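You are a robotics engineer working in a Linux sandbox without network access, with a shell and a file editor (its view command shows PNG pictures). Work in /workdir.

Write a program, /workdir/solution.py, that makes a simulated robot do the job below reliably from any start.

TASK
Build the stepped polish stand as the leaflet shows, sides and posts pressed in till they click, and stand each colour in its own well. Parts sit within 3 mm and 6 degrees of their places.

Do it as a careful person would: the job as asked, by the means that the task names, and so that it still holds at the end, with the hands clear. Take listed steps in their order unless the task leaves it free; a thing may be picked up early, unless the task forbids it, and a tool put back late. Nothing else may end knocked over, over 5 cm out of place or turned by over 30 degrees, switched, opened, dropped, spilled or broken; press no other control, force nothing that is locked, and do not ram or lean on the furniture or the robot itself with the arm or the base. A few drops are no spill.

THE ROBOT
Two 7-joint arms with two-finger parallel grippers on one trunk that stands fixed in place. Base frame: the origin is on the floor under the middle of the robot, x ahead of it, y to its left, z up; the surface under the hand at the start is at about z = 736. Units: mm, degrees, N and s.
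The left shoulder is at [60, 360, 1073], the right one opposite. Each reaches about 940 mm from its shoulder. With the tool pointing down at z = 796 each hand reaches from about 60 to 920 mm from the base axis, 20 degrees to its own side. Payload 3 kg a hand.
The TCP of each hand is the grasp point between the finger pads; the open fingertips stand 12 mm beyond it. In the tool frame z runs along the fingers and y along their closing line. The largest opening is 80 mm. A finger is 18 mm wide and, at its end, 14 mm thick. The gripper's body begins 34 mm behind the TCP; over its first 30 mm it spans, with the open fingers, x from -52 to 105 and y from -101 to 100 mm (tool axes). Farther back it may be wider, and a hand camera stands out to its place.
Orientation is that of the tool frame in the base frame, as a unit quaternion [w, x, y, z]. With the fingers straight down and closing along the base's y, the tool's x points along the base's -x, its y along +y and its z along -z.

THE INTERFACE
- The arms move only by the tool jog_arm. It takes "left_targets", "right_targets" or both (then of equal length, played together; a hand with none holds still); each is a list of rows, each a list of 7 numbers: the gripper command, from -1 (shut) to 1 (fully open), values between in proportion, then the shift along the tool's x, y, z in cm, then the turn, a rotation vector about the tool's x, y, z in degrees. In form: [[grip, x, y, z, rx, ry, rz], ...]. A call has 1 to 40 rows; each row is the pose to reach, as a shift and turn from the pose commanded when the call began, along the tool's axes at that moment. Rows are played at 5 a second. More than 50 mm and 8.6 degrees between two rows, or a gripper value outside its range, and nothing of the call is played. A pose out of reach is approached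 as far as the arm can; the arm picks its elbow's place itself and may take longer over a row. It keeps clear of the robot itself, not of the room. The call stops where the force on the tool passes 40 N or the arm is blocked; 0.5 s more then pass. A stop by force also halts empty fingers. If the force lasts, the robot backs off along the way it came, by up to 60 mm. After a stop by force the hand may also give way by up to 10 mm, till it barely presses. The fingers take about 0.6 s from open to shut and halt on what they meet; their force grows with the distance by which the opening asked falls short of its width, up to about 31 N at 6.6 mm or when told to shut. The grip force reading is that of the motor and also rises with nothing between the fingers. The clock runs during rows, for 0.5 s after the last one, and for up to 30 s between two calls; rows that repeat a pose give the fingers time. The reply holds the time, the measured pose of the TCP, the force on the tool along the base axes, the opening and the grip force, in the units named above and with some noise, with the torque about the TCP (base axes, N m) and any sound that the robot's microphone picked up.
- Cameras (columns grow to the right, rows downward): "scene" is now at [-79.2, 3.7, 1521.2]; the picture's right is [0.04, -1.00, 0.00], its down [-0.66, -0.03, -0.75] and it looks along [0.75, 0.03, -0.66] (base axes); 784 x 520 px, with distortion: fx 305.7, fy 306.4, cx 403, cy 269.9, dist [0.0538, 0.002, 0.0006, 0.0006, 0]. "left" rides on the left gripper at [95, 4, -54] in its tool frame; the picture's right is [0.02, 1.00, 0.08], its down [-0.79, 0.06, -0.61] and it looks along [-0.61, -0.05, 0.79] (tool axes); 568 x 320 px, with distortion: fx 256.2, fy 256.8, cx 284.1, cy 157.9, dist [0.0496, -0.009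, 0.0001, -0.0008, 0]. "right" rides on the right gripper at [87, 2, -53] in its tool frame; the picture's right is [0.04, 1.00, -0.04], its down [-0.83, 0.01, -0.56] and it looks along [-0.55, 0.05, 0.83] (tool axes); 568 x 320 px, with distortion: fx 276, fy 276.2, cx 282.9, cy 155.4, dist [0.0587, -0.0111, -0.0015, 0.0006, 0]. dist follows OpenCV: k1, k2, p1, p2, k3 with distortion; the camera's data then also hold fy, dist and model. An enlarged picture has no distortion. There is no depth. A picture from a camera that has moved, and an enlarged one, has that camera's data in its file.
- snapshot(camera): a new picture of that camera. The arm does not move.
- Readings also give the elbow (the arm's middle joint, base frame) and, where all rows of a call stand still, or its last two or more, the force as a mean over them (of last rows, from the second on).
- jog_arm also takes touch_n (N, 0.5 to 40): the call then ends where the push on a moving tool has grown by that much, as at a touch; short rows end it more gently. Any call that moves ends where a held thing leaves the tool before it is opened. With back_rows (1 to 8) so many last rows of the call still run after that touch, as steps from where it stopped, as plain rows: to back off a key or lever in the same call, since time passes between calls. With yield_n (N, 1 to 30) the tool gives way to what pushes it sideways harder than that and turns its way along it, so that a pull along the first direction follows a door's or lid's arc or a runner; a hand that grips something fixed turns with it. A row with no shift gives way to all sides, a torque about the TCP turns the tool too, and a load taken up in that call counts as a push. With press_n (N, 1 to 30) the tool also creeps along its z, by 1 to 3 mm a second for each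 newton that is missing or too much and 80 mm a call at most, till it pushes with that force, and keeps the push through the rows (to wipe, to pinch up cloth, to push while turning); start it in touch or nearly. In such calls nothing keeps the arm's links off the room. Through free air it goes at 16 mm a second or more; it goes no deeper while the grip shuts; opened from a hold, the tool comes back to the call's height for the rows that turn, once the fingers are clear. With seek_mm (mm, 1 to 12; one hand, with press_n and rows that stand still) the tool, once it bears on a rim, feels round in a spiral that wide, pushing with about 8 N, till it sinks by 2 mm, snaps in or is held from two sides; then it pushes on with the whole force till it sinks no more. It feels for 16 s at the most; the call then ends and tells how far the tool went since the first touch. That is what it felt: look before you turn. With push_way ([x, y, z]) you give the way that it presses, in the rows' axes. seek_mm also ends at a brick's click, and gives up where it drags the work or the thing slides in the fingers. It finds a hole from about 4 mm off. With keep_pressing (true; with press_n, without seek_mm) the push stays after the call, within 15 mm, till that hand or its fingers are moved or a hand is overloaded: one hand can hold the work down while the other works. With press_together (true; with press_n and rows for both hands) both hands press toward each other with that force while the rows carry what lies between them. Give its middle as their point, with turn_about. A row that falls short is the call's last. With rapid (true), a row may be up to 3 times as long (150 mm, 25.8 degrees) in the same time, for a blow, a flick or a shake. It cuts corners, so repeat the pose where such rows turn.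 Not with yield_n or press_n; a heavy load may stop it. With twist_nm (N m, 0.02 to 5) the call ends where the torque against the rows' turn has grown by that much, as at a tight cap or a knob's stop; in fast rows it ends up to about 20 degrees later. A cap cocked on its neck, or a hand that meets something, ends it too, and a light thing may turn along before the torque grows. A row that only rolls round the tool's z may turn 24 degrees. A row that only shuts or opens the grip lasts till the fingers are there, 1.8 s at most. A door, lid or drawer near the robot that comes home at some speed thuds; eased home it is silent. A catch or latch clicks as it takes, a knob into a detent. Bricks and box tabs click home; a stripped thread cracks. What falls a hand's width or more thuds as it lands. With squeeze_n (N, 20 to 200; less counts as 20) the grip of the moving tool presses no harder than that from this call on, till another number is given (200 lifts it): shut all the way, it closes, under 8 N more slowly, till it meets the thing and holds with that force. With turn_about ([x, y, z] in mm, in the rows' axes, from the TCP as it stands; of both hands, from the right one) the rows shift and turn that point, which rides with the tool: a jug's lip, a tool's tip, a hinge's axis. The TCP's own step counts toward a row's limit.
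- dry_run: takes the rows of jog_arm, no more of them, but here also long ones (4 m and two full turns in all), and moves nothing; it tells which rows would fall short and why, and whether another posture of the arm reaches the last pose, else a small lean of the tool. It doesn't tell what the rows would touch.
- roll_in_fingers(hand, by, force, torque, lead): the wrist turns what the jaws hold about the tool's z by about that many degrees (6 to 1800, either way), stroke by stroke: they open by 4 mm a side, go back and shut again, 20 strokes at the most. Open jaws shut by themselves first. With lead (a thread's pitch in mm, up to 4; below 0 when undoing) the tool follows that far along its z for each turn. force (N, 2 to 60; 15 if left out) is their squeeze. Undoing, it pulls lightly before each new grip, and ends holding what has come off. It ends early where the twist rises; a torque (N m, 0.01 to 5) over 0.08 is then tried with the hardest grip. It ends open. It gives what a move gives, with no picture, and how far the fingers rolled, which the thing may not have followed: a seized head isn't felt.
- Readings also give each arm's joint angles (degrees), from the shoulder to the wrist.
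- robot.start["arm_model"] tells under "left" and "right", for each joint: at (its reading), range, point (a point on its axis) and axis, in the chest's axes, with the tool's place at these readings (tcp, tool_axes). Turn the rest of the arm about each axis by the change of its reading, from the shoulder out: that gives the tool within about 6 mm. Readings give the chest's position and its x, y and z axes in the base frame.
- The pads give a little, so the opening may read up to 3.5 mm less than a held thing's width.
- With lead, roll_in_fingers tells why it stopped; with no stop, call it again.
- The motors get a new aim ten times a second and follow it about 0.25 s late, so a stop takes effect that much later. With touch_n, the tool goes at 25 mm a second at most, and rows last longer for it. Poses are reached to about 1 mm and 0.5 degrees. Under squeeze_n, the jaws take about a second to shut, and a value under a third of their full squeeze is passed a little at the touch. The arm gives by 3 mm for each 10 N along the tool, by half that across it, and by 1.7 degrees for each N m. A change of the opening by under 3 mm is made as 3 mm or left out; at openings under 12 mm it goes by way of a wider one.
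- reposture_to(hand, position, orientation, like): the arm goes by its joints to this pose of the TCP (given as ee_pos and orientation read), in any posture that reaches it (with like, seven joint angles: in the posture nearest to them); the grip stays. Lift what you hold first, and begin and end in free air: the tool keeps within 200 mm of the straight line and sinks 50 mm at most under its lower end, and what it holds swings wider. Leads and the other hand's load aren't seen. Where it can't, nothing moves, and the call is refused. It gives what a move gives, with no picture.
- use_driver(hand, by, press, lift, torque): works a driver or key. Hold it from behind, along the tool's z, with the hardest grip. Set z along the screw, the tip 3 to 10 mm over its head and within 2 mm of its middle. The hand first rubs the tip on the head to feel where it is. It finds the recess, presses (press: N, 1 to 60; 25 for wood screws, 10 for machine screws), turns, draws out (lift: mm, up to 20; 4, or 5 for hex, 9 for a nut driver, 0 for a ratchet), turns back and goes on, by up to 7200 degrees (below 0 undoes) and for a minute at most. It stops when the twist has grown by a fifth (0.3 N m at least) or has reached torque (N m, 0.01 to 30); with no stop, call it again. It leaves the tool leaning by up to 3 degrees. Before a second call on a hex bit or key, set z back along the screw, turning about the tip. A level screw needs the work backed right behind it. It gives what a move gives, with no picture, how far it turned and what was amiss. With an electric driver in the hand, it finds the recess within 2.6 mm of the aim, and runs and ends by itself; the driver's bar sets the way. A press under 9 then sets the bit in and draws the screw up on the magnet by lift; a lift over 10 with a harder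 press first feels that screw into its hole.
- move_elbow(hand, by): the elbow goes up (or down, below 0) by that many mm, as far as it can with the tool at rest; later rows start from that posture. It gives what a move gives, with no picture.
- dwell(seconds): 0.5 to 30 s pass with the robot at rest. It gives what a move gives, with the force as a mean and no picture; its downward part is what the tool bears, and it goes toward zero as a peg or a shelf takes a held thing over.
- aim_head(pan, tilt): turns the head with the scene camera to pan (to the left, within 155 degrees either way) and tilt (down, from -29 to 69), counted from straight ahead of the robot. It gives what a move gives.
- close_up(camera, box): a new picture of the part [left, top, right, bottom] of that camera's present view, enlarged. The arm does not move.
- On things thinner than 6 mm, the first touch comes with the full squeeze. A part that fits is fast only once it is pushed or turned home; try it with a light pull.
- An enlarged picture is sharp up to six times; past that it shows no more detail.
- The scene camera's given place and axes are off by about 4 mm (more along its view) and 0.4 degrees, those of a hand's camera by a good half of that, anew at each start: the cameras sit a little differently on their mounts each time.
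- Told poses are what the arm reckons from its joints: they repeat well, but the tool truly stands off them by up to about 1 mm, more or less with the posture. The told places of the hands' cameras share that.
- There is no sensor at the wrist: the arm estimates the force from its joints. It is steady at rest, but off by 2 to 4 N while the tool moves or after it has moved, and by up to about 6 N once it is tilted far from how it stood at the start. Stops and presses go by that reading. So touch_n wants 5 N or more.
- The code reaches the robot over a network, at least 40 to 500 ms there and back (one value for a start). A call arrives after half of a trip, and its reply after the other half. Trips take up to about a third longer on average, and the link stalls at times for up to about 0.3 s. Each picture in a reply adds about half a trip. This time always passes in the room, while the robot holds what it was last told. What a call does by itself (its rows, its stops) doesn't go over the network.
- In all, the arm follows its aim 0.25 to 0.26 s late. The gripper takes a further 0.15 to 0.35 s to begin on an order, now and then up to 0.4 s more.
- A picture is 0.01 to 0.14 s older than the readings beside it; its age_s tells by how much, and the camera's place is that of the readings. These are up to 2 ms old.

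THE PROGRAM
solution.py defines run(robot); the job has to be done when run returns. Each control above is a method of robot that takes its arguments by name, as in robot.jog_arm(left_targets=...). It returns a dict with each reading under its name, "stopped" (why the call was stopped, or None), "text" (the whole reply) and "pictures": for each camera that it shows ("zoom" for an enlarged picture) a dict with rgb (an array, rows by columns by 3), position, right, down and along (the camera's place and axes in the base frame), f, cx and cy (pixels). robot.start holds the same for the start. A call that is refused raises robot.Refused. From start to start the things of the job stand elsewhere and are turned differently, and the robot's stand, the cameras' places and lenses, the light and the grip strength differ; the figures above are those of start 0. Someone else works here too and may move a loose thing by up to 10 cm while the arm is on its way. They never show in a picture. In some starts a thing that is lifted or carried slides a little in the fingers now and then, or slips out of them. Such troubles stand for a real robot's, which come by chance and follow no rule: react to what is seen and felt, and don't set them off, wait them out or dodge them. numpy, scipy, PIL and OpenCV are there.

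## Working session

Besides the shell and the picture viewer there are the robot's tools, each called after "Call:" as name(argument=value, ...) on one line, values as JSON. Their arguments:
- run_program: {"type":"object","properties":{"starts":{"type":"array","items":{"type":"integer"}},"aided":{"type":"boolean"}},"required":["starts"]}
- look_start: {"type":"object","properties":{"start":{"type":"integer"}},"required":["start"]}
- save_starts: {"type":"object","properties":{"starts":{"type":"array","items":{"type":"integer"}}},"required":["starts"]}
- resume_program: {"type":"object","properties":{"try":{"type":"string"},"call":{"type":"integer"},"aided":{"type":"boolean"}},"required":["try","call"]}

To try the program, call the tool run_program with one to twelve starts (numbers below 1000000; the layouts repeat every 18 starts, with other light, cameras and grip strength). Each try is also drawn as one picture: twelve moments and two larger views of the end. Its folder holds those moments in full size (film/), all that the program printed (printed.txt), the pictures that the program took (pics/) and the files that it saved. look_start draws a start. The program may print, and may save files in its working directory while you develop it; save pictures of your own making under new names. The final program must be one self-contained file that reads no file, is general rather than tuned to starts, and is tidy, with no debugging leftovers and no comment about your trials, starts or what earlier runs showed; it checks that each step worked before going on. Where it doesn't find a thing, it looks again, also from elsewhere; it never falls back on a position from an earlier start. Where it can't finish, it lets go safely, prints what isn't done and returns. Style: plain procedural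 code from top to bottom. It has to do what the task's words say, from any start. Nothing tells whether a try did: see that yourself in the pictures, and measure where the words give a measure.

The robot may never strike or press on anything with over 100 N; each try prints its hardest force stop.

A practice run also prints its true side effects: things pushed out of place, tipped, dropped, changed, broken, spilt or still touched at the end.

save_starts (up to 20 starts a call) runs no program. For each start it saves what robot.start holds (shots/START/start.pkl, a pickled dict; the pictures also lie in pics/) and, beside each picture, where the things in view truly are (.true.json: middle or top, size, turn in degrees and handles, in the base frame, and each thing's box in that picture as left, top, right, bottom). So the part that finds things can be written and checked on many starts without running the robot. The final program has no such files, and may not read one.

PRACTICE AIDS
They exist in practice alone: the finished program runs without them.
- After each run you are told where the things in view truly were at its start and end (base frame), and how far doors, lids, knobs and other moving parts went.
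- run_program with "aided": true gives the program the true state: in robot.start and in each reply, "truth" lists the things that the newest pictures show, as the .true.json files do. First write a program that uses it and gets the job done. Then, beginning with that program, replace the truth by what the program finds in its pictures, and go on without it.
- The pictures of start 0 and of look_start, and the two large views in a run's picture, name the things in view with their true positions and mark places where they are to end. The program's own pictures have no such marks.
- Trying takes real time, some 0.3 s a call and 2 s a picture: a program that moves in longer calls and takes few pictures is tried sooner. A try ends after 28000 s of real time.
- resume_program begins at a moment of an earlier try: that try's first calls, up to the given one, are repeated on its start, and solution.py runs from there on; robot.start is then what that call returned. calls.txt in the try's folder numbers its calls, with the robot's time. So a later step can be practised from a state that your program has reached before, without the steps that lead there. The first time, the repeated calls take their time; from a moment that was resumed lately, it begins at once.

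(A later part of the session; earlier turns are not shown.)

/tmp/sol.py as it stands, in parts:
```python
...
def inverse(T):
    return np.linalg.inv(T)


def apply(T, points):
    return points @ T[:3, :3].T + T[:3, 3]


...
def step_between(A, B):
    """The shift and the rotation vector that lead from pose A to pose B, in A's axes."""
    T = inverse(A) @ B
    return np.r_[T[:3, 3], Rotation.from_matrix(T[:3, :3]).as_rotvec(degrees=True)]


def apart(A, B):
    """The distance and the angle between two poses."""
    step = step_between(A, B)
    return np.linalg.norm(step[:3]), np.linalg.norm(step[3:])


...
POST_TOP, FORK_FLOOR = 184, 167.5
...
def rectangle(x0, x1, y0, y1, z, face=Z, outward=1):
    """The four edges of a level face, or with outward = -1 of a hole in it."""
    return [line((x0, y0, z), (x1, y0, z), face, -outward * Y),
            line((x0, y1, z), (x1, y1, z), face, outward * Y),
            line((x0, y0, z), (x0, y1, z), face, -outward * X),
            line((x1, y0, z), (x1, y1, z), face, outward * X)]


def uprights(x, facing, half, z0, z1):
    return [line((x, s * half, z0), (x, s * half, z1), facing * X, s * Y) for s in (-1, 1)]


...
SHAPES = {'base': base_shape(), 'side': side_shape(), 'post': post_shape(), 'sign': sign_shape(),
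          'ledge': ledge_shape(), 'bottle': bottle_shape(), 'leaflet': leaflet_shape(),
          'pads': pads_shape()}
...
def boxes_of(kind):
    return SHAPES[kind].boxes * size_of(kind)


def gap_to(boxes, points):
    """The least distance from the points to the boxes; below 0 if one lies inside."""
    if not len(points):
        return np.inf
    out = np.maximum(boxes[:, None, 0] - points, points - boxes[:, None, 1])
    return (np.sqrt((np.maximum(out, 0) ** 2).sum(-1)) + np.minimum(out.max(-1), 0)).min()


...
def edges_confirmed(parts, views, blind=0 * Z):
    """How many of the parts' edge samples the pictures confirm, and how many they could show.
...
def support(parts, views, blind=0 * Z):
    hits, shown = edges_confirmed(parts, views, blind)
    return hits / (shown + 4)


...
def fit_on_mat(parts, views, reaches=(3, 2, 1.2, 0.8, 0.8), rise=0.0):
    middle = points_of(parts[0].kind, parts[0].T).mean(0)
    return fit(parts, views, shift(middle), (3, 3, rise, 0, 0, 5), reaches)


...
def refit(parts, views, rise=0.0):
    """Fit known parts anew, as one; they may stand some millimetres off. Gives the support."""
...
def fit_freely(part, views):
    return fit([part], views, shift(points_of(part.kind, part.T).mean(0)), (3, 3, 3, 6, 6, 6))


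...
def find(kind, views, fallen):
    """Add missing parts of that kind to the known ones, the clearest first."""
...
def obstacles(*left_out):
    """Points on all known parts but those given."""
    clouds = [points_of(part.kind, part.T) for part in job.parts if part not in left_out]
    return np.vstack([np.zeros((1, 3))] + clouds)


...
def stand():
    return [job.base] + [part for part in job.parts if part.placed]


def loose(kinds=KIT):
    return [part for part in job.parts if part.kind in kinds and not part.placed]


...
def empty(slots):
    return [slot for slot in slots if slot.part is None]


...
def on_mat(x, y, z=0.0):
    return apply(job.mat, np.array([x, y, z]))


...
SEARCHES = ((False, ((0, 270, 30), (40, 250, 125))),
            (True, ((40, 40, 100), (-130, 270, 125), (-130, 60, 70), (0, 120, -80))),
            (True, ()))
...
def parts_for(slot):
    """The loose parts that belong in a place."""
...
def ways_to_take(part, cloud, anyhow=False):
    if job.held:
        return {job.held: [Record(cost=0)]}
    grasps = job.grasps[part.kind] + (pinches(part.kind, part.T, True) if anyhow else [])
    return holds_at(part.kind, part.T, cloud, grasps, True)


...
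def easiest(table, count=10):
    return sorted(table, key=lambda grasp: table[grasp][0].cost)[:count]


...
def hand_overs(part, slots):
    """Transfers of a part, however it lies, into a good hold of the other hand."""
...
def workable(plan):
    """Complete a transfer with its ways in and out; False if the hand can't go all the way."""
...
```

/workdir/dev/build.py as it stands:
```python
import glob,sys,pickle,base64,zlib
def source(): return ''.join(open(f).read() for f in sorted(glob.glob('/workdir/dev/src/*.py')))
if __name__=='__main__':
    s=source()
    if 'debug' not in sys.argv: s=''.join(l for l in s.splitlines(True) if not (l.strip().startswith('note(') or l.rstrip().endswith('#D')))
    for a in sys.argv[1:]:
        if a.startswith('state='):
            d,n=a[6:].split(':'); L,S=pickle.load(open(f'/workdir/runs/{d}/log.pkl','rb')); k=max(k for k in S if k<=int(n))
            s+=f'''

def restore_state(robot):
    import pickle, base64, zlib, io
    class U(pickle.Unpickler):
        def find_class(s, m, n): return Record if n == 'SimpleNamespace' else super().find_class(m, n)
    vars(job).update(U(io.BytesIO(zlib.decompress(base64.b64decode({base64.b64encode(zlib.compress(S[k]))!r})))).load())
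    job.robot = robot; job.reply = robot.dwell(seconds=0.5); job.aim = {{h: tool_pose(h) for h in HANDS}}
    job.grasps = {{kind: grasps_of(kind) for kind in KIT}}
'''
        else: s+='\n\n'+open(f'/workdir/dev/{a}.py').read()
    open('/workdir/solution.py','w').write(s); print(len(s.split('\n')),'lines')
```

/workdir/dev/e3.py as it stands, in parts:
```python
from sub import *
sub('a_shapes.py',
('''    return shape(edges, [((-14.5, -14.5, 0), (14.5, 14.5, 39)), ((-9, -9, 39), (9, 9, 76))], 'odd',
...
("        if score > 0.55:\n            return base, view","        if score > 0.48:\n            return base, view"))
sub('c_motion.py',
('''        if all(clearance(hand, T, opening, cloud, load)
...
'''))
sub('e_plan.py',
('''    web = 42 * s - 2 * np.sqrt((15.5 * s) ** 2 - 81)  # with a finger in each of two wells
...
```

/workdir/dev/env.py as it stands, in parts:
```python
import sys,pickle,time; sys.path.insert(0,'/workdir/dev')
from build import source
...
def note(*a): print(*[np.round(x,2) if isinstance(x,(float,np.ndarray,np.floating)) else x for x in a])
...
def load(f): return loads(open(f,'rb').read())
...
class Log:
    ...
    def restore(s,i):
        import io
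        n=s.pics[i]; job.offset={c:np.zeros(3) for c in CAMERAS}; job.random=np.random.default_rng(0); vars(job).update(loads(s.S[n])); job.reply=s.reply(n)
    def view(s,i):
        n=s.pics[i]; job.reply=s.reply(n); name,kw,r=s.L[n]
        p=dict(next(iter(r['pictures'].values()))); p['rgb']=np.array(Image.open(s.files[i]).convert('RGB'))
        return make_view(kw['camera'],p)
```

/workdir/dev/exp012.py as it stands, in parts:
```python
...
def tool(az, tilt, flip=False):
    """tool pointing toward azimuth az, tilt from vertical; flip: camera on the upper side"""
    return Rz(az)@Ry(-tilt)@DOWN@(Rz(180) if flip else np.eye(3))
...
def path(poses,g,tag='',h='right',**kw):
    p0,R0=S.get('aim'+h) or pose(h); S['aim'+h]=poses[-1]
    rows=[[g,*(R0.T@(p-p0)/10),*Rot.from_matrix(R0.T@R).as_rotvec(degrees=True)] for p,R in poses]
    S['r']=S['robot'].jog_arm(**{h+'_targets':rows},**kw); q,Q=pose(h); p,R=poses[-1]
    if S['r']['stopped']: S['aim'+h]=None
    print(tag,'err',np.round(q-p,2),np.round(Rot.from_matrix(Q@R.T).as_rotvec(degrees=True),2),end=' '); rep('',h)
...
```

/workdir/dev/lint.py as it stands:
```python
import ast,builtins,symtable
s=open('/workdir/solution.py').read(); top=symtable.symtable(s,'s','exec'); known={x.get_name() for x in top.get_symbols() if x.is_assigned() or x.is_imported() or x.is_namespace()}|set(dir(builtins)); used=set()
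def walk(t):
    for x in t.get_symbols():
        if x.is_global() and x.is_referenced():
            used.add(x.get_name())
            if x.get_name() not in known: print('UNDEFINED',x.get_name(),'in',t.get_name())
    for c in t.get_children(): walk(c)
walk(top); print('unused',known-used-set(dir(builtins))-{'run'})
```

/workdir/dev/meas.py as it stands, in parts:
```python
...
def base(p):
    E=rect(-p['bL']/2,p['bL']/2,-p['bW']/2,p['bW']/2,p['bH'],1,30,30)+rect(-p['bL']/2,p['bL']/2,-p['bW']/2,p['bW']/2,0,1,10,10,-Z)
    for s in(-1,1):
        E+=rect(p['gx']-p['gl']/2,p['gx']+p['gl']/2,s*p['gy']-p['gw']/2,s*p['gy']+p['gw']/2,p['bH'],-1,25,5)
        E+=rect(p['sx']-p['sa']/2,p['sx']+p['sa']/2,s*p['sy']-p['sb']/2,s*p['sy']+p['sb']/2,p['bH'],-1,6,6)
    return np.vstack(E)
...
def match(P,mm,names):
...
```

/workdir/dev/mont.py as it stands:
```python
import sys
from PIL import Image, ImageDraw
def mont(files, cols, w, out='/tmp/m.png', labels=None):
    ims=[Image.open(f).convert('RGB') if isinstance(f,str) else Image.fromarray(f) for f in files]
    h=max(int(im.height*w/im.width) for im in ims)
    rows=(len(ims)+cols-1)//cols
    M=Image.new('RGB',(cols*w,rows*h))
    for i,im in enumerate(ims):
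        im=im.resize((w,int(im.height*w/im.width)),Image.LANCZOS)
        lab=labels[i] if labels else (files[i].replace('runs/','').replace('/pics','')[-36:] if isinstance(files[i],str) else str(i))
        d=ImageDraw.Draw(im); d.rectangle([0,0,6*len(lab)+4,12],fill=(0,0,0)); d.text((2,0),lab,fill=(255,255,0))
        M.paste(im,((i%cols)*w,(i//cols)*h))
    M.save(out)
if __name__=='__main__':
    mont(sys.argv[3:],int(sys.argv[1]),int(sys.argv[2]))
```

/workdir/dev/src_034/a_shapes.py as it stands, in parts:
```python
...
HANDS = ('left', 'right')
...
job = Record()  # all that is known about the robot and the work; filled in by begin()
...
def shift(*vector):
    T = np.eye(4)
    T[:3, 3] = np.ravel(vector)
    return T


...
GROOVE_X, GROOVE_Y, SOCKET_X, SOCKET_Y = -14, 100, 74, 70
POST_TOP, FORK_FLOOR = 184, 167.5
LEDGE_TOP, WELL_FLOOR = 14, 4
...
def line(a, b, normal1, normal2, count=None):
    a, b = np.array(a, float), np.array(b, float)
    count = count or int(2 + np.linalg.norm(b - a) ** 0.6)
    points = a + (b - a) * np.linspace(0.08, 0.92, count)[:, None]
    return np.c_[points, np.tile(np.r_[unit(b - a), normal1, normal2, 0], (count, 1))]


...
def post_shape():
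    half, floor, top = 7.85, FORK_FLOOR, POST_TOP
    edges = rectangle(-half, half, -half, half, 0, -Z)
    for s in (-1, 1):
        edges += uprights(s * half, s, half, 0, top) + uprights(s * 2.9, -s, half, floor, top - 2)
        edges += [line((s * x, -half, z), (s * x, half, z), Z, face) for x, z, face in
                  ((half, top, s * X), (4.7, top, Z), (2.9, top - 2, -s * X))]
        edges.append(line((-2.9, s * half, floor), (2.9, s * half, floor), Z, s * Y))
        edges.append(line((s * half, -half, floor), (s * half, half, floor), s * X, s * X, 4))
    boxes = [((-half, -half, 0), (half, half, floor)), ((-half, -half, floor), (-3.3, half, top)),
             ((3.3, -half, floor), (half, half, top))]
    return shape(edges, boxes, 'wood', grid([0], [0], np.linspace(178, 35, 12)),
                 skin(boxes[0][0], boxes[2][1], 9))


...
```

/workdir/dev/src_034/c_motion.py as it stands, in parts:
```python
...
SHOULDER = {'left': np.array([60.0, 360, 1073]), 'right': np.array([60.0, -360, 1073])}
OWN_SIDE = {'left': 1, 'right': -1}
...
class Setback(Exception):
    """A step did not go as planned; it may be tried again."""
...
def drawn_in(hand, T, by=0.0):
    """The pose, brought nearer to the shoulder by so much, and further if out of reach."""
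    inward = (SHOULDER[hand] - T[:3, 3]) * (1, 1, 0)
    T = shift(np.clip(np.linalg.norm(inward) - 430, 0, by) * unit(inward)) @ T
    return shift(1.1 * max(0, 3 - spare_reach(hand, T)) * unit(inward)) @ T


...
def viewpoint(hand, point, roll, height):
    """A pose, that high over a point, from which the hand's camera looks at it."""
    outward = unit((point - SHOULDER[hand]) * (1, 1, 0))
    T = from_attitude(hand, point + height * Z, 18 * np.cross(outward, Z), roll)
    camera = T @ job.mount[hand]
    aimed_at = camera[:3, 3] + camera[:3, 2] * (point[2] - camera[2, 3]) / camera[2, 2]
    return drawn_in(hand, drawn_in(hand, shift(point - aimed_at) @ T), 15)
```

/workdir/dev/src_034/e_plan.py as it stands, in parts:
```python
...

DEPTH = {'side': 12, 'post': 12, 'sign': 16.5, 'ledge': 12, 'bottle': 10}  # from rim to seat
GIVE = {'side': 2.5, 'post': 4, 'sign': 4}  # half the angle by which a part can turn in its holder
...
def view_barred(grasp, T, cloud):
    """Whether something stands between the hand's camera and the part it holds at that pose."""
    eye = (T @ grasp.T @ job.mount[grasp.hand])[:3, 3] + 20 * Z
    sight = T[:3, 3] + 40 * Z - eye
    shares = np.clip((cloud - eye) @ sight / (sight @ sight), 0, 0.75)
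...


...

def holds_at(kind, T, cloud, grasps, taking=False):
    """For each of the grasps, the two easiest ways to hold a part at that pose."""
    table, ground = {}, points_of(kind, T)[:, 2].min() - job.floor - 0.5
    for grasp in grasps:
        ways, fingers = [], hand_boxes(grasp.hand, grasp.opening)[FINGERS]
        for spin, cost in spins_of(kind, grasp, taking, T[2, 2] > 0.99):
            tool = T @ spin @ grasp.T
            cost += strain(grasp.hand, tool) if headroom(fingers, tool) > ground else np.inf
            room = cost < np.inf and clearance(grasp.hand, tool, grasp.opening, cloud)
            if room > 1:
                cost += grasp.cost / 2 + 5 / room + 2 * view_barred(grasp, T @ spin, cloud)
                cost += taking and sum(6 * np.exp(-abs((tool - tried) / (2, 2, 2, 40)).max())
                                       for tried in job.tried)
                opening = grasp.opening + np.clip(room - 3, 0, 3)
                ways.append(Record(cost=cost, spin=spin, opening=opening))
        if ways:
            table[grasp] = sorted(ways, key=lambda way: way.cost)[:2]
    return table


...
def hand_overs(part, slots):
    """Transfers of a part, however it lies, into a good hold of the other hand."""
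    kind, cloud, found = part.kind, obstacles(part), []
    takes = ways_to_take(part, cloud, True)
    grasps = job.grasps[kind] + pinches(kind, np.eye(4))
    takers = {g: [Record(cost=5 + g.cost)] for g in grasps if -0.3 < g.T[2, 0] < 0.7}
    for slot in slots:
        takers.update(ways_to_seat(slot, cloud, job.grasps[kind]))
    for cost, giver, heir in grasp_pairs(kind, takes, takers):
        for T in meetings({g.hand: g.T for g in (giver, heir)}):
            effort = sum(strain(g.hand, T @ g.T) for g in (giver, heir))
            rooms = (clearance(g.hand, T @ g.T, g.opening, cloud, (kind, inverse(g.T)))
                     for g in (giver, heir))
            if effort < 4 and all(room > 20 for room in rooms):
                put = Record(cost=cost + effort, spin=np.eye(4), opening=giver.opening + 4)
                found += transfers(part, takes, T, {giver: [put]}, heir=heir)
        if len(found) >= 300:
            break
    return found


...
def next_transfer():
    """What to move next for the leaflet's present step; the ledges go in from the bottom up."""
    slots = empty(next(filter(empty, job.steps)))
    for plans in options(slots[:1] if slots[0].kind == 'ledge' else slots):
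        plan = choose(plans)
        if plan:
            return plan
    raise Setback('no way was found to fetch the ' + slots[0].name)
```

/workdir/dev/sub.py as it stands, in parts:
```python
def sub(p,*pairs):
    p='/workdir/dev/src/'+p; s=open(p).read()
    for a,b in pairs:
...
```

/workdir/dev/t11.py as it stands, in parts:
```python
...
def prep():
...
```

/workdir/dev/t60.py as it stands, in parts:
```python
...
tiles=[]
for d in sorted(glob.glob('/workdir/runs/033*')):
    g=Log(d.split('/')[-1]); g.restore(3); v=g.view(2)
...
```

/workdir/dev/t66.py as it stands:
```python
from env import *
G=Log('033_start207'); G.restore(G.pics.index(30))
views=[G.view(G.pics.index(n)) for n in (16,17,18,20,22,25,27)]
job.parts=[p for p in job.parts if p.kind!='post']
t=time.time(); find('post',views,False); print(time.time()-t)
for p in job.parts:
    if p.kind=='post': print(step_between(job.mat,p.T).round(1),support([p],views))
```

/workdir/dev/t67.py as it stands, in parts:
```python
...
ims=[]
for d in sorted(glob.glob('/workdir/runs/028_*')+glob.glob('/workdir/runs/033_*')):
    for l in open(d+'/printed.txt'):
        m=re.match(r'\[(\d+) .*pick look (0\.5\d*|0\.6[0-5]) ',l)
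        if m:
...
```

View /tmp/m.png

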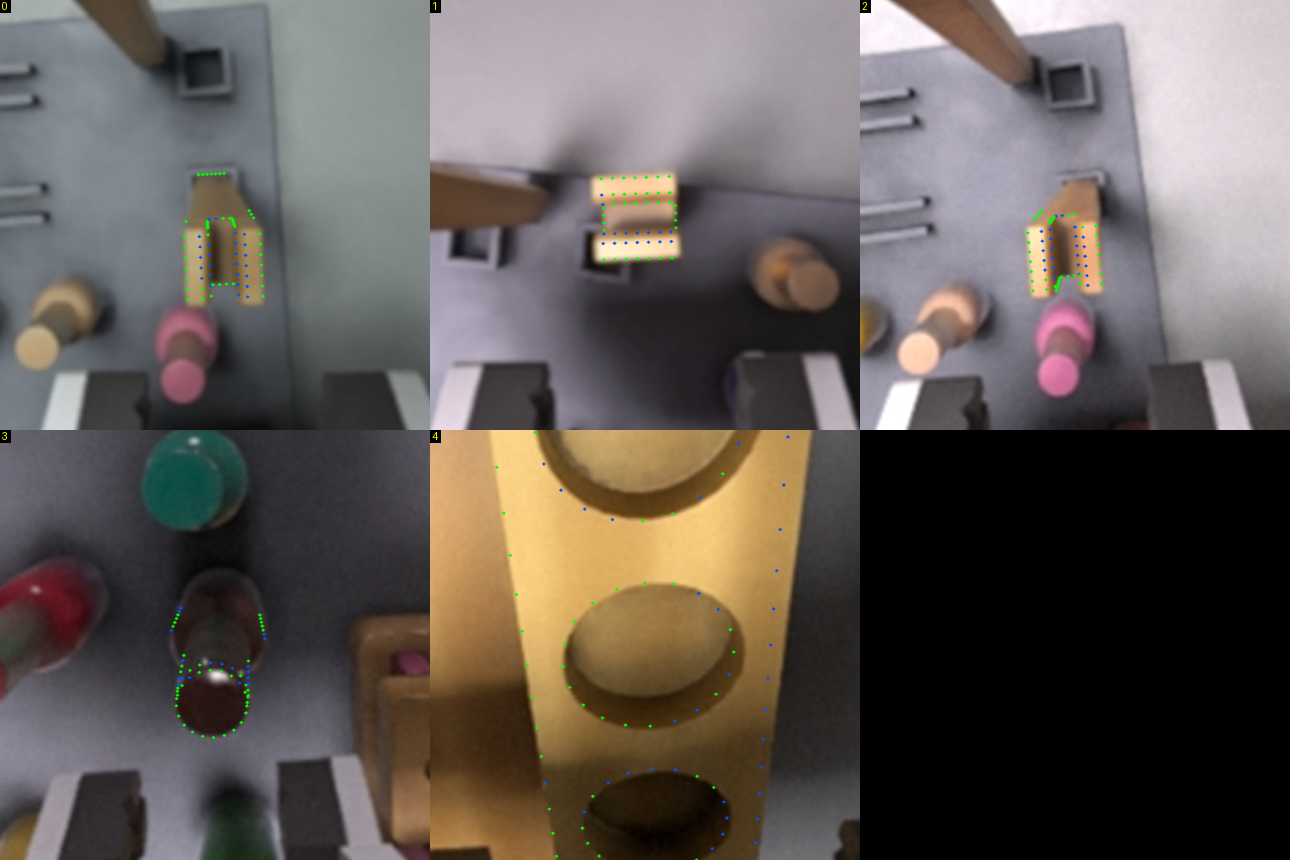

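```bash
cd /workdir/dev; export OMP_NUM_THREADS=1; cat > /tmp/p4.py <<'E'
import sys; sys.path.insert(0,'/workdir/dev')
from sub import *
sub('a_shapes.py',('''        edges.append(line((-2.9, s * half, floor), (2.9, s * half, floor), Z, s * Y))
''','''        edges += [line((a, s * half, z), (b, s * half, z), Z, s * Y) for a, b, z in
                  ((-7.3, -4.7, top), (-2.9, 2.9, floor), (4.7, 7.3, top))]
'''))
sub('e_plan.py',('''            if room > 1:
                cost += grasp.cost / 2 + 5 / room + 2 * view_barred(grasp, T @ spin, cloud)
                cost += taking and sum(6 * np.exp(-abs((tool - tried) / (2, 2, 2, 40)).max())
                                       for tried in job.tried)
''','''            if room > 1 and not (taking and failures_near(tool) > 2):
                cost += grasp.cost / 2 + 5 / room + 2 * view_barred(grasp, T @ spin, cloud)
                cost += 6 * taking * failures_near(tool)
'''),('''def holds_at(kind''','''def failures_near(tool):
    """How often a grasp at or near that pose has failed since a place was last filled."""
    return sum(np.exp(-abs((tool - tried) / (2, 2, 2, 40)).max()) for tried in job.tried)


def holds_at(kind'''),('''            return plan
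    raise Setback('no way''','''            return plan
    job.tried = []
    raise Setback('no way'''))
sub('c_motion.py',('''    return drawn_in(hand, drawn_in(hand, shift(point - aimed_at) @ T), 15)
''','''    T = drawn_in(hand, drawn_in(hand, shift(point - aimed_at) @ T), 15)
    cramped = max(0, 370 - (T[:3, 3] - SHOULDER[hand]) @ outward)
    return shift(cramped * outward) @ T
'''))
E
python3 /tmp/p4.py; python3 t67.py; python3 t66.py; cat t11.py | head -50; cat > t68.py <<'E'
from env import *
for k in range(18):
    vars(job).update(load(f'/workdir/dev/jobs/job{k}.pkl')); out=[]
    for hand in HANDS:
        L=[(on_mat(0,0),r,240) for r in (115,-75)]+[(on_mat(x,y*OWN_SIDE[hand]),r,260) for f,l in SEARCHES for x,y,r in l]+[(job.base.T[:3,3]+70*Z,-45,210)]
        V=[viewpoint(hand,p,-r*OWN_SIDE[hand],h) for p,r,h in L]
        out+=[(hand[0],i,int(np.linalg.norm((T[:3,3]-SHOULDER[hand])[:2]))) for i,T in enumerate(V) if np.linalg.norm((T[:3,3]-SHOULDER[hand])[:2])<400]
    print(k,out)
E
python3 t68.py
```

```text
/workdir/runs/028_start116 115 post 0.628637844584774 (np.float64(57.02849287856028), np.float64(84.04198950524672))
/workdir/runs/033_start198 122 post 0.6879454813486429 (np.float64(46.0229942528732), np.float64(62.030992253872576))
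/workdir/runs/033_start206 119 post 0.622291886557377 (np.float64(52.02599350324797), np.float64(79.0394901299344))
/workdir/runs/033_start206 348 bottle 0.6512316092699477 (np.float64(42.02099475262336), np.float64(60.02999250374766))
/workdir/runs/033_start211 241 ledge 0.5326427484439175 (np.float64(83.04148963018426), np.float64(140.06998250874454))
   aright post [128.06  74.06  66.03  76.56]
   best post 0.71
   aright post [94.55 55.05 76.04 56.55]
25.590903759002686
[ 103.3 -326.5   -0.    -0.    -0.     2.5] 0.7716081112341028
[  39.4 -350.6   -0.    -0.    -0.    -2.2] 0.706899596421824
from env import *
import env
def show(p):
    g=p.grasp
    return f"{p.part.kind[:4]}{'' if p.slot else '=>' if p.heir else '>'}:{g.hand[0]}{p.cost:.1f}"+('ds'[int(g.T[2,3]>76*job.scale-8)] if p.part.kind=='bottle' else f"/w{g.width:.0f}")+(f"[w{p.heir.width:.0f}{'s' if p.heir.seats else ''}]" if p.heir else '')
def fake_park(h): job.aim[h]=shift(SHOULDER[h]) @ turn(Z, job.pan + 10 * OWN_SIDE[h]) @ shift(490, 0, -10) @ DOWN
env.park=fake_park; env.in_reach=lambda h,P:len(P)<=40
def simulate(N):
    t=time.time(); n=0
    while len(stand())<=N and n<34:
        n+=1; t1=time.time()
        try: p=next_transfer()
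        except Setback as e: print('FAIL',e,end=''); break
        print(show(p)+(f'({time.time()-t1:.0f}s)' if time.time()-t1>8 else ''),end=' ',flush=True); p.part.T=p.target; job.aim[p.grasp.hand]=p.way_out@p.target@p.put.spin@p.grasp.T; job.held=None
        if p.heir:
            fake_park(p.grasp.hand); job.aim[p.heir.hand]=p.target@p.heir.T; job.held=Record(**dict(vars(p.heir),part=p.part))
        elif p.part.kind=='bottle' and p.part.colour is None: p.part.colour=np.random.uniform(20,200,3)
        if p.slot: p.slot.part=p.part; p.part.placed=True
    print(f' {time.time()-t:.0f}s',flush=True)
def prep():
    job.tried=[]; job.held=None; job.random=np.random.default_rng(0); job.floor=job.mat[2,3]-9; job.grasps={k:grasps_of(k) for k in KIT}
    for h in HANDS: fake_park(h)
if __name__=='__main__':
  N=int(sys.argv[1])
  for st in sys.argv[2:]:
    if st[0]=='f':
        vars(job).update(load(f"jobs/fall{st[1:]}.pkl")); prep(); print('==',st,[(p.kind,)+tuple(int(v) for v in step_between(job.mat,p.T)[:3])+(round(p.T[2,2],1),) for p in job.new],end=' ')
    else:
        vars(job).update(load(f"jobs/job{st}.pkl")); job.mat=job.base.T; prep(); print('==',st,round(xya(job.base.T)[3]),end=' ')
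        job.steps=leaflet_steps(); job.slots=sum(job.steps,[])
        rng=np.random.default_rng(int(st)); C=rng.uniform(20,200,(12,3))
        for x,c in zip(job.slots[8:],C): x.colour=c
        for x,c in zip(loose(['bottle']),rng.permutation(C)): x.colour=c
    simulate(N)
0 []
1 []
2 []
3 []
4 []
5 []
6 []
7 []
8 [('l', 1, 384), ('l', 2, 395), ('l', 7, 385), ('l', 8, 375)]
9 []
10 []
11 []
12 []
13 []
14 []
15 []
16 []
17 []
```

```bash
cd /workdir/dev; export OMP_NUM_THREADS=1; cat > t69.py <<'E'
from env import *
import re
for d in sorted(glob.glob('/workdir/runs/'+sys.argv[1])):
    G=Log(d.split('/')[-1]); G.restore(14)
    views=[G.view(i) for i in range(7,14)]
    old=[p for p in job.parts if p.kind=='post']; job.parts=[p for p in job.parts if p.kind!='post']
    import env; env.note=lambda *a:None
    t=time.time(); find('post',views,False)
    out=[]
    for p in loose(['post']):
        q=min(old,key=lambda q:apart(q.T,p.T)[0]); s=step_between(q.T,p.T)
        out.append((round(np.hypot(*s[:2]),1),round(s[5]),round(support([p],views),2),round(np.sort(p.votes)[-1]-np.sort(p.votes)[-2]),round(np.sort(q.votes)[-1]-np.sort(q.votes)[-2])))
    print(d[-3:],[tuple(map(float,o)) for o in out],round(time.time()-t),flush=True)
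E
(timeout 550 python3 t69.py '033*' > /tmp/a.txt &  timeout 550 python3 t69.py '028*' > /tmp/b.txt; wait); cat /tmp/a.txt /tmp/b.txt
```

```text
198 [(0.1, 0.0, 0.76, 55.0, 53.0), (0.0, -180.0, 0.67, 40.0, 28.0)] 21
200 [(0.0, 0.0, 0.79, 78.0, 74.0), (0.0, 0.0, 0.7, 57.0, 61.0)] 24
202 [(0.0, 0.0, 0.75, 66.0, 76.0), (0.0, 0.0, 0.72, 73.0, 49.0)] 24
203 [(0.1, 0.0, 0.75, 50.0, 62.0), (0.0, 0.0, 0.75, 59.0, 57.0)] 23
204 [(0.1, 180.0, 0.74, 53.0, 58.0), (0.1, -1.0, 0.68, 78.0, 65.0)] 25
206 [(2.7, 0.0, 0.77, 57.0, 2.0), (0.0, 0.0, 0.66, 2.0, 11.0)] 28
207 [(0.1, 0.0, 0.77, 52.0, 56.0), (68.3, -5.0, 0.71, 19.0, 56.0)] 25
209 [(0.1, 0.0, 0.73, 62.0, 54.0), (0.0, 0.0, 0.7, 80.0, 52.0)] 25
211 [(0.2, 0.0, 0.77, 48.0, 48.0), (0.1, 0.0, 0.73, 69.0, 77.0)] 27
212 [(0.3, 0.0, 0.72, 72.0, 64.0), (0.1, 0.0, 0.77, 20.0, 13.0)] 28
213 [(0.0, 0.0, 0.74, 62.0, 66.0), (0.0, 0.0, 0.74, 50.0, 49.0)] 21
215 [(0.0, 0.0, 0.77, 37.0, 26.0), (0.0, 0.0, 0.75, 71.0, 63.0)] 24
109 [(0.2, 0.0, 0.73, 70.0, 75.0), (0.1, 0.0, 0.68, 59.0, 56.0)] 21
111 [(0.1, -1.0, 0.76, 67.0, 62.0), (0.0, 0.0, 0.75, 69.0, 72.0)] 24
114 [(0.1, 0.0, 0.74, 61.0, 49.0), (0.0, 0.0, 0.73, 41.0, 45.0)] 18
115 [(0.1, -1.0, 0.71, 21.0, 49.0), (0.2, 0.0, 0.69, 70.0, 48.0)] 23
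116 [(0.0, 0.0, 0.78, 43.0, 38.0), (0.0, 0.0, 0.74, 51.0, 52.0)] 17
118 [] 20
120 [(0.1, 0.0, 0.7, 58.0, 54.0), (0.2, 1.0, 0.7, 52.0, 42.0)] 26
124 [(0.1, 0.0, 0.74, 24.0, 37.0), (0.0, 0.0, 0.71, 59.0, 67.0)] 21
```

```bash
cd /workdir/dev; export OMP_NUM_THREADS=1; cat > t70.py <<'E'
from env import *
import re
half, floor, top = 7.85, FORK_FLOOR, POST_TOP
groups={'foot':rectangle(-half, half, -half, half, 0, -Z),'long':[e for s in(-1,1) for e in uprights(s*half,s,half,0,top)],
'slot':[e for s in(-1,1) for e in uprights(s*2.9,-s,half,floor,top-2)],
'outer':[line((s*half,-half,top),(s*half,half,top),Z,s*X) for s in(-1,1)],
'4.7':[line((s*4.7,-half,top),(s*4.7,half,top),Z,Z) for s in(-1,1)],
'4.2':[line((s*4.2,-half,top),(s*4.2,half,top),Z,Z) for s in(-1,1)],
'3.7':[line((s*3.7,-half,top),(s*3.7,half,top),Z,Z) for s in(-1,1)],
'3.9-.6':[line((s*3.9,-half,top-.6),(s*3.9,half,top-.6),Z,Z) for s in(-1,1)],
'2.9':[line((s*2.9,-half,top-2),(s*2.9,half,top-2),Z,-s*X) for s in(-1,1)],
'2.9f':[line((s*2.9,-half,top-2),(s*2.9,half,top-2),-s*X,-s*X) for s in(-1,1)],
'3.3f':[line((s*3.3,-half,top-2),(s*3.3,half,top-2),-s*X,-s*X) for s in(-1,1)],
'floor':[line((-2.9,s*half,floor),(2.9,s*half,floor),Z,s*Y) for s in(-1,1)],
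'ends':[line((a,s*half,top),(b,s*half,top),Z,s*Y) for s in(-1,1) for a,b in((-7.3,-4.7),(4.7,7.3))],
'seam':[line((s*half,-half,floor),(s*half,half,floor),s*X,s*X,4) for s in(-1,1)]}
full=SHAPES['post'].edges; S={}
def tally(tag,p,v):
    for k,e in groups.items():
        SHAPES['post'].edges=np.vstack(e); S.setdefault(k,{}).setdefault(tag,np.zeros(2)).__iadd__(edges_confirmed([p],[v]))
    SHAPES['post'].edges=full
for d in sorted(glob.glob('/workdir/runs/033*')):
    G=Log(d.split('/')[-1]); G.restore(14)
    views=[G.view(i) for i in range(7,14)]
    for p in loose(['post']):
        for v in views: tally(v.camera if v.camera=='scene' else 'hand',p,v)
    for l in open(d+'/printed.txt'):
        m=re.match(r'\[(\d+) .*pick look',l)
        if m and int(m[1])<260:
            i=G.pics.index(int(m[1])); G.restore(i); tool=job.tried[-1]
            part=min(loose(),key=lambda p:gap_to(boxes_of(p.kind),apply(inverse(p.T),tool[None,:3,3])))
            if part.kind=='post': v=G.view(i); refit([part],[v],.3); tally('pick',part,v)
for k,s in S.items(): print(k.ljust(7),'  '.join('%s %.2f (%4d)'%(t,a[0]/max(a[1],1),a[1]) for t,a in s.items()))
E
python3 t70.py
```

```text
foot    scene 0.51 ( 233)  hand 0.56 ( 659)  pick 0.71 ( 144)
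long    scene 0.95 (1558)  hand 0.84 (3180)  pick 0.95 ( 963)
slot    scene 0.84 ( 328)  hand 0.72 ( 650)  pick 0.91 ( 242)
outer   scene 0.45 ( 336)  hand 0.68 ( 588)  pick 0.93 ( 378)
4.7     scene 0.57 ( 336)  hand 0.61 ( 587)  pick 0.71 ( 378)
4.2     scene 0.54 ( 336)  hand 0.63 ( 587)  pick 0.91 ( 378)
3.7     scene 0.58 ( 336)  hand 0.57 ( 587)  pick 0.81 ( 378)
3.9-.6  scene 0.70 ( 336)  hand 0.60 ( 588)  pick 0.69 ( 378)
2.9     scene 0.42 ( 191)  hand 0.69 ( 455)  pick 0.81 ( 280)
2.9f    scene 0.39 ( 161)  hand 0.66 ( 292)  pick 0.92 ( 164)
3.3f    scene 0.57 ( 161)  hand 0.65 ( 291)  pick 0.89 ( 168)
floor   scene 0.74 ( 104)  hand 0.61 ( 194)  pick 0.77 ( 147)
ends    scene 0.40 ( 288)  hand 0.73 ( 507)  pick 0.94 ( 339)
seam    scene 0.72 (  92)  hand 0.46 ( 174)  pick 0.41 (  80)
```

```bash
cd /workdir/dev; export OMP_NUM_THREADS=1; sed -i 's/(4.7, top, Z)/(4.2, top, Z)/' src/a_shapes.py; cat > t71.py <<'E'
from env import *
import env
R=[]
for d in sorted(glob.glob('/workdir/runs/033*')):
    G=Log(d.split('/')[-1]); G.restore(14)
    views=[G.view(i) for i in range(7,14)]
    for p in loose(['post']):
        T=p.T; r=[]
        for top in (183,183.5,184,184.5,185):
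            env.POST_TOP=top; SHAPES['post']=post_shape(); p.T=T; r.append(fit_on_mat([p],views,(1.2,.8)))
        env.POST_TOP=184; SHAPES['post']=post_shape(); p.T=T
        r.append(fit_on_mat([p],views,rise=1)); r.append((p.T-T)[2,3]); p.T=T
        r.append(fit_freely(p,views)); r+=list(step_between(T,p.T)[2:5]); p.T=T; R.append(r)
R=np.array(R); print(R.mean(0)); print(R.min(0)); print(R.std(0))
E
python3 t71.py
```

```text
[ 0.71  0.72  0.73  0.75  0.78  0.78  0.7   0.78  0.74 -0.01 -0.02]
[ 0.59  0.62  0.65  0.67  0.68  0.65 -0.42  0.66 -0.46 -0.25 -0.51]
[0.04 0.04 0.04 0.04 0.05 0.05 0.63 0.05 0.61 0.11 0.19]
```

```bash
cd /workdir/dev; export OMP_NUM_THREADS=1; grep -n "4.2, top\|failures_near\|cramped" src/*.py | cut -c1-120; cat > t71.py <<'E'
from env import *
import env
R={}
tops=(184,184.5,185,185.5,186)
def scan(tag,p,views):
    T=p.T; r=[]
    for top in tops:
        env.POST_TOP=top; SHAPES['post']=post_shape(); p.T=T; r.append(fit_on_mat([p],views,(1.2,.8)))
    p.T=T; R.setdefault(tag,[]).append(r)
import re
for d in sorted(glob.glob('/workdir/runs/033*')):
    G=Log(d.split('/')[-1]); G.restore(14)
    views=[G.view(i) for i in range(7,14)]
    for p in loose(['post']):
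        scan('loose head',p,views[:3]); scan('loose hand',p,views[3:]); scan('loose all',p,views)
    n=len(G.pics); G.restore(n-3); v=G.view(n-3)
    for p in stand():
        if p.kind=='post': scan('placed head',p,[v])
    for l in open(d+'/printed.txt'):
        m=re.match(r'\[(\d+) .*after .* (left|right) (left|right) post',l)
        if m:
            i=G.pics.index(int(m[1])); G.restore(i+1); v=G.view(i)
            scan('placed hand',next(s.part for s in job.slots if s.name==m[3]+' post'),[v])
for k,r in R.items(): print(k,len(r),np.mean(r,0),np.min(r,0))
E
timeout 550 python3 t71.py
```

```text
src/a_shapes.py:179:                  ((half, top, s * X), (4.2, top, Z), (2.9, top - 2, -s * X))]
src/c_motion.py:302:    cramped = max(0, 370 - (T[:3, 3] - SHOULDER[hand]) @ outward)
src/c_motion.py:303:    return shift(cramped * outward) @ T
src/e_plan.py:128:def failures_near(tool):
src/e_plan.py:142:            if room > 1 and not (taking and failures_near(tool) > 2):
src/e_plan.py:144:                cost += 6 * taking * failures_near(tool)
loose head 23 [0.81 0.86 0.88 0.87 0.86] [0.58 0.69 0.7  0.79 0.73]
loose hand 23 [0.73 0.74 0.75 0.74 0.73] [0.61 0.63 0.63 0.59 0.58]
loose all 23 [0.73 0.75 0.78 0.79 0.77] [0.65 0.67 0.68 0.68 0.67]
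placed head 24 [0.82 0.81 0.8  0.73 0.71] [0.69 0.58 0.66 0.45 0.47]
placed hand 24 [0.82 0.86 0.88 0.87 0.84] [0.73 0.73 0.77 0.76 0.72]
```

```bash
cd /workdir/dev; export OMP_NUM_THREADS=1; sed -i 's/POST_TOP, FORK_FLOOR = 184, 167.5/POST_TOP, FORK_FLOOR = 185, 167.5/' src/a_shapes.py; sed -i "s/'sign': 16.5, 'ledge': 12/'sign': 17.5, 'ledge': 12/" src/e_plan.py; grep -n "POST_TOP, FORK\|^DEPTH" src/*.py; (timeout 500 python3 t69.py '033*' > /tmp/a.txt 2>&1 &  timeout 500 python3 t11.py 20 5 8 6 > /tmp/b.txt 2>&1; wait); cat /tmp/a.txt; cut -c1-400 /tmp/b.txt
```

```text
src/a_shapes.py:95:POST_TOP, FORK_FLOOR = 185, 167.5
src/e_plan.py:5:DEPTH = {'side': 12, 'post': 12, 'sign': 17.5, 'ledge': 12, 'bottle': 10}  # from rim to seat
198 [(0.2, 0.0, 0.73, 26.0, 28.0), (0.3, 1.0, 0.7, 46.0, 53.0)] 23
200 [(0.1, 0.0, 0.86, 79.0, 74.0), (0.3, 0.0, 0.83, 73.0, 61.0)] 18
202 [(0.1, 1.0, 0.82, 74.0, 76.0), (0.4, 1.0, 0.77, 86.0, 49.0)] 22
203 [(0.2, 0.0, 0.82, 86.0, 62.0), (0.1, 0.0, 0.79, 61.0, 57.0)] 20
204 [(0.1, -180.0, 0.79, 77.0, 58.0), (0.4, 0.0, 0.78, 81.0, 65.0)] 21
206 [(1.5, 0.0, 0.77, 68.0, 2.0), (0.2, 0.0, 0.69, 38.0, 11.0)] 23
207 [(0.1, 0.0, 0.79, 74.0, 56.0), (67.7, -4.0, 0.75, 84.0, 56.0)] 23
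209 [(0.3, -1.0, 0.81, 84.0, 54.0), (0.3, -178.0, 0.8, 84.0, 52.0)] 18
211 [(0.6, 0.0, 0.77, 86.0, 48.0), (0.1, 0.0, 0.79, 85.0, 77.0)] 21
212 [(0.2, 0.0, 0.77, 83.0, 64.0), (0.2, 1.0, 0.79, 21.0, 13.0)] 25
213 [(0.5, 0.0, 0.7, 71.0, 66.0), (0.3, 0.0, 0.73, 61.0, 49.0)] 24
215 [(0.2, 0.0, 0.8, 49.0, 26.0), (0.1, 0.0, 0.86, 93.0, 63.0)] 26
== 5 2 side:r4.9/w9 side:r6.1/w9 post:r5.2/w16 post:r1.1/w16 sign:l2.6/w5 ledg:l0.8/w43 ledg:l1.7/w17 ledg:l5.0/w43 bott:l4.0d bott:r4.5d bott:r2.4d bott:r1.9d bott:r1.1d bott:l2.1d bott:r1.7d bott:r1.4d bott:r0.8d bott:r2.0d bott:r1.9d bott:r1.1d  36s
== 8 31 side:l3.4/w8 side:l2.5/w8 post:l1.1/w15 post:l2.9/w15 sign:l0.5/w5 ledg:l0.9/w41 ledg:l1.6/w17 ledg:l5.0/w41 bott:l6.1s bott:l4.3d bott:l5.9s bott:l6.3d bott:l1.3d bott:l2.5d bott:l3.2d bott:l1.8d bott:l1.2d bott:l2.3d bott:l2.3d bott:l1.9d  34s
== 6 -13 sign>:r12.4/w5 side:r3.3/w9 side>:r2.2/w45 side:r1.2/w9 post:r0.8/w15 post:r0.5/w15 sign:r2.1/w5 ledg:l2.1/w42 ledg:l3.9/w17 ledg>:l8.7/w17 ledg:r5.6/w17 bott:l4.3d bott:r2.1d bott:r4.5d bott:r2.4d bott:r1.3d bott:r2.2d bott:r2.0d bott:r1.3d bott:r0.8d bott:r2.2d bott:r2.3d bott:r1.4d  37s
```

```bash
cd /workdir/runs; grep -H -E "HEARD|LOST" 027_*/printed.txt 028_*/printed.txt 033_*/printed.txt | cut -c1-200 | head -60; cd ../dev; export OMP_NUM_THREADS=1; timeout 400 python3 t11.py 20 f29_960 f23_9999 | cut -c1-300
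```

```text
027_start23/printed.txt:[175 325s] LOST 0.0 4.88
027_start23/printed.txt:[465 742s] LOST 0.0 16.6
027_start27/printed.txt:[211 376s] LOST 32.0 42.16
027_start27/printed.txt:[487 809s] LOST 26.4 16.29
027_start27/printed.txt:[835 1602s] LOST 0.0 16.29
027_start27/printed.txt:[1344 2624s] LOST 0.0 16.29
027_start27/printed.txt:[3252 5814s] LOST 0.0 16.29
027_start29/printed.txt:[791 1326s] LOST 27.0 16.8
027_start29/printed.txt:[919 1563s] LOST 27.0 16.8
027_start31/printed.txt:[393 699s] LOST 26.4 16.43
027_start31/printed.txt:[698 1266s] LOST 26.6 16.43
027_start33/printed.txt:[599 1203s] LOST 26.8 16.58
027_start33/printed.txt:[757 1536s] LOST 26.5 16.58
027_start34/printed.txt:[321 676s] HEARD heard: thud
027_start34/printed.txt:[321 676s] LOST 0.0 16.68
027_start34/printed.txt:[584 1235s] LOST 26.6 16.68
027_start34/printed.txt:[750 1595s] LOST 26.9 16.68
028_start114/printed.txt:[62 174s] HEARD heard: thud
028_start114/printed.txt:[62 174s] LOST 0.0 8.68
033_start203/printed.txt:[37 133s] HEARD heard: thud
033_start203/printed.txt:[37 133s] LOST 0.0 8.79
033_start206/printed.txt:[260 478s] LOST 7.0 40.94
033_start209/printed.txt:[459 768s] LOST 0.0 16.73
== f29_960 [('bottle', -162, -96, 14, np.float64(-0.0))] bott=>:r6.9d[w17s](12s) bott>:l0.2d bott:l1.5d  14s
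== f23_9999 [('bottle', -18, 4, 91, np.float64(-0.1))] FAIL no way was found to fetch the bottle 3 of the top ledge 6s
```

```bash
cd /workdir/dev; export OMP_NUM_THREADS=1; sed -i "s#glob.glob('/workdir/dev/src/\*.py')#glob.glob('/workdir/dev/'+__import__('os').environ.get('SRC','src')+'/*.py')#" build.py; (SRC=src_028 timeout 250 python3 t11.py 20 f23_9999 f27_99999 2>&1 | cut -c1-300 > /tmp/a.txt; SRC=src_034 timeout 250 python3 t11.py 20 f23_9999 f27_99999 2>&1 | cut -c1-300 >> /tmp/a.txt ) ; cat /tmp/a.txt; timeout 200 python3 t11.py 20 f27_99999 | cut -c1-300
```

```text
== f23_9999 [('bottle', -18, 4, 91, np.float64(-0.1))] bott=>:r18.7d[w17s] bott>:l1.4d bott:r3.1d bott:r1.2d bott:r2.4d bott:l1.9d bott:r1.0d bott:r0.9d bott:r1.9d bott:r1.8d bott:r1.1d  23s
== f27_99999 [('bottle', -44, -123, 14, np.float64(0.0)), ('bottle', -107, 230, 13, np.float64(0.0)), ('bottle', -119, 0, 8, np.float64(0.8))] bott=>:r8.8d[w16s] bott>:l0.2d bott=>:l7.7d[w16s] bott>:r0.2d bott>:l0.4d(19s) bott=>:l11.3d[w16s](8s) bott>:r0.7d bott:r1.4d bott:r0.8d bott:r2.1d bott:l2.2
== f23_9999 [('bottle', -18, 4, 91, np.float64(-0.1))] FAIL no way was found to fetch the bottle 3 of the top ledge 6s
== f27_99999 [('bottle', -44, -123, 14, np.float64(0.0)), ('bottle', -107, 230, 13, np.float64(0.0)), ('bottle', -119, 0, 8, np.float64(0.8))] bott=>:r9.7d[w16s] bott>:l0.2d bott=>:l7.7d[w16s] bott>:r0.2d bott>:l0.4d(18s) bott=>:l12.0d[w16s](8s) bott>:r0.7d bott:r1.4d bott:r0.8d bott:r2.1d bott:l2.2
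== f27_99999 [('bottle', -44, -123, 14, np.float64(0.0)), ('bottle', -107, 230, 13, np.float64(0.0)), ('bottle', -119, 0, 8, np.float64(0.8))] bott=>:r9.7d[w16s] bott>:l0.2d bott=>:l7.7d[w16s] bott>:r0.2d bott>:l0.4d(18s) bott=>:l12.0d[w16s](9s) bott>:r0.7d bott:r1.3d bott:l0.8d bott:r2.1d bott:r2.1
```

```bash
cd /workdir/dev; export OMP_NUM_THREADS=1; cat > t72.py <<'E'
from t11 import *
import env
vars(job).update(load("jobs/fall23_9999.pkl")); prep()
part=job.new[0]; slots=empty(next(filter(empty,job.steps))); own=[s for s in slots if part in parts_for(s)]
takes=ways_to_take(part,obstacles(part),True); print(len(takes),[round(takes[g][0].cost,1) for g in easiest(takes)], own and own[0].name)
plans=sorted(hand_overs(part,own),key=lambda p:p.cost); print(len(plans))
import collections
C=collections.Counter()
def tr(f,e,a):
    if f.f_code.co_name!='workable': return None
    def loc(f,e,a):
        if e=='return': C[(open('/tmp/sol.py').read().split('\n')[f.f_lineno-2].strip()[:70],a,f.f_locals['plan'].__dict__.get('way_in') is None,f.f_locals['plan'].__dict__.get('way_out') is None)]+=1
        return loc
    return loc
sys.settrace(tr)
for p in plans[:20]+plans[20:260:6]: workable(p)
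sys.settrace(None); print(C)
E
timeout 280 python3 t72.py; SRC=src_028 timeout 280 python3 t72.py
```

```text
4 [np.float64(6.1), np.float64(6.1), np.float64(11.8), np.float64(12.5)] []
0
Counter()
4 [np.float64(6.1), np.float64(6.1), np.float64(7.1), np.float64(7.8)] []
5
Counter({('return False', True, False, False): 5})
```

```bash
cd /workdir/dev; export OMP_NUM_THREADS=1; sed -i 's/if effort < 4 and all/if effort < 7 and all/' src/e_plan.py; (timeout 500 python3 t11.py 20 f23_9999 f29_960 f27_99999 2>&1 | cut -c1-300 > /tmp/a.txt & timeout 500 python3 t11.py 8 f0 f1 f2 f3 f4 f5 2>&1 | cut -c1-330 > /tmp/b.txt; wait); cat /tmp/a.txt /tmp/b.txt | sed 's/np.float64//g'
```

```text
== f23_9999 [('bottle', -18, 4, 91, (-0.1))] bott=>:r26.7d[w17s] bott>:l1.4d bott:l2.3d bott:r1.2d bott:r2.4d bott:r2.1d bott:r1.0d bott:r0.9d bott:r1.9d bott:r1.8d bott:r1.1d  20s
== f29_960 [('bottle', -162, -96, 14, (-0.0))] bott=>:r6.9d[w17s](11s) bott>:l0.2d bott:l1.5d  13s
== f27_99999 [('bottle', -44, -123, 14, (0.0)), ('bottle', -107, 230, 13, (0.0)), ('bottle', -119, 0, 8, (0.8))] bott=>:r9.7d[w16s] bott>:l0.2d bott=>:l7.7d[w16s] bott>:r0.2d bott>:l0.4d(15s) bott=>:l12.0d[w16s] bott>:r0.7d bott:r1.3d bott:l0.8d bott:r2.2d bott:r2.1d bo
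== f0 [('post', 75, -74, 33, (-0.1))] post=>:r7.1/w16[w16s] post:l0.4/w16 post:r1.0/w16 sign:l2.6/w5 ledg:l0.8/w44 ledg:l1.7/w17 ledg:l4.6/w17  10s
== f1 [('ledge', -131, 240, 0, (1.0)), ('post', 68, -57, 19, (1.0)), ('post', 75, -74, 33, (-0.1))] post:l1.0/w16 post=>:r4.1/w16[w16s](8s) post:l0.7/w16 sign:l2.6/w5 ledg:l0.8/w44 ledg:l1.7/w17 ledg:l4.6/w17  14s
== f2 [('side', 89, -224, 17, (0.0))] bott>:r0.5d bott>:r0.5d bott>:r0.6d side=>:r10.0/w55[w9] side>:l2.2/w9 side:l0.9/w9 post:r5.0/w16 post:r1.1/w16 sign:l2.5/w5 ledg:l0.9/w43 ledg:l1.7/w17 ledg:l5.0/w43  27s
== f3 [('sign', 81, 267, 4, (0.3)), ('side', 89, -224, 17, (0.0)), ('post', 57, 14, 28, (-0.0))] post=>:l7.0/w16[w16s](9s) post>:r0.2/w16 bott>:r0.5d side=>:r8.8/w55[w9] side>:l2.7/w9 side:l2.1/w9 post:l0.6/w16 post:r1.1/w16 sign=>:l6.4/w53[w5s] sign:r2.8/w5 ledg:l0.8/w43 ledg:l1.7/w17 ledg:l5.0/w43
== f4 [('post', 147, -223, 0, (-0.0))] post:r1.0/w15 FAIL no way was found to fetch the right post 2s
== f5 [('ledge', -128, 148, 26, (-1.0)), ('sign', -152, 41, 6, (-0.2)), ('post', 61, -228, 7, (0.5)), ('post', 147, -223, 0, (-0.0))] post=>:r2.0/w15[w15s](16s) post:l0.8/w15 FAIL no way was found to fetch the right post 18s
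```

```bash
cd /workdir/dev; export OMP_NUM_THREADS=1; python3 build.py; python3 lint.py; grep -c "note(" ../solution.py; awk 'length>100' ../solution.py; python3 -c "
import importlib.util
s=importlib.util.spec_from_file_location('s','/workdir/solution.py'); m=importlib.util.module_from_spec(s); s.loader.exec_module(m); print(m.run)"; rm -rf src_036; cp -r src src_036; md5sum ../solution.py
```

```text
2212 lines
unused set()
0
<function run at 0x7f8124368a40>
afa937b84c1564782b2b7e65bee338b5  ../solution.py
```

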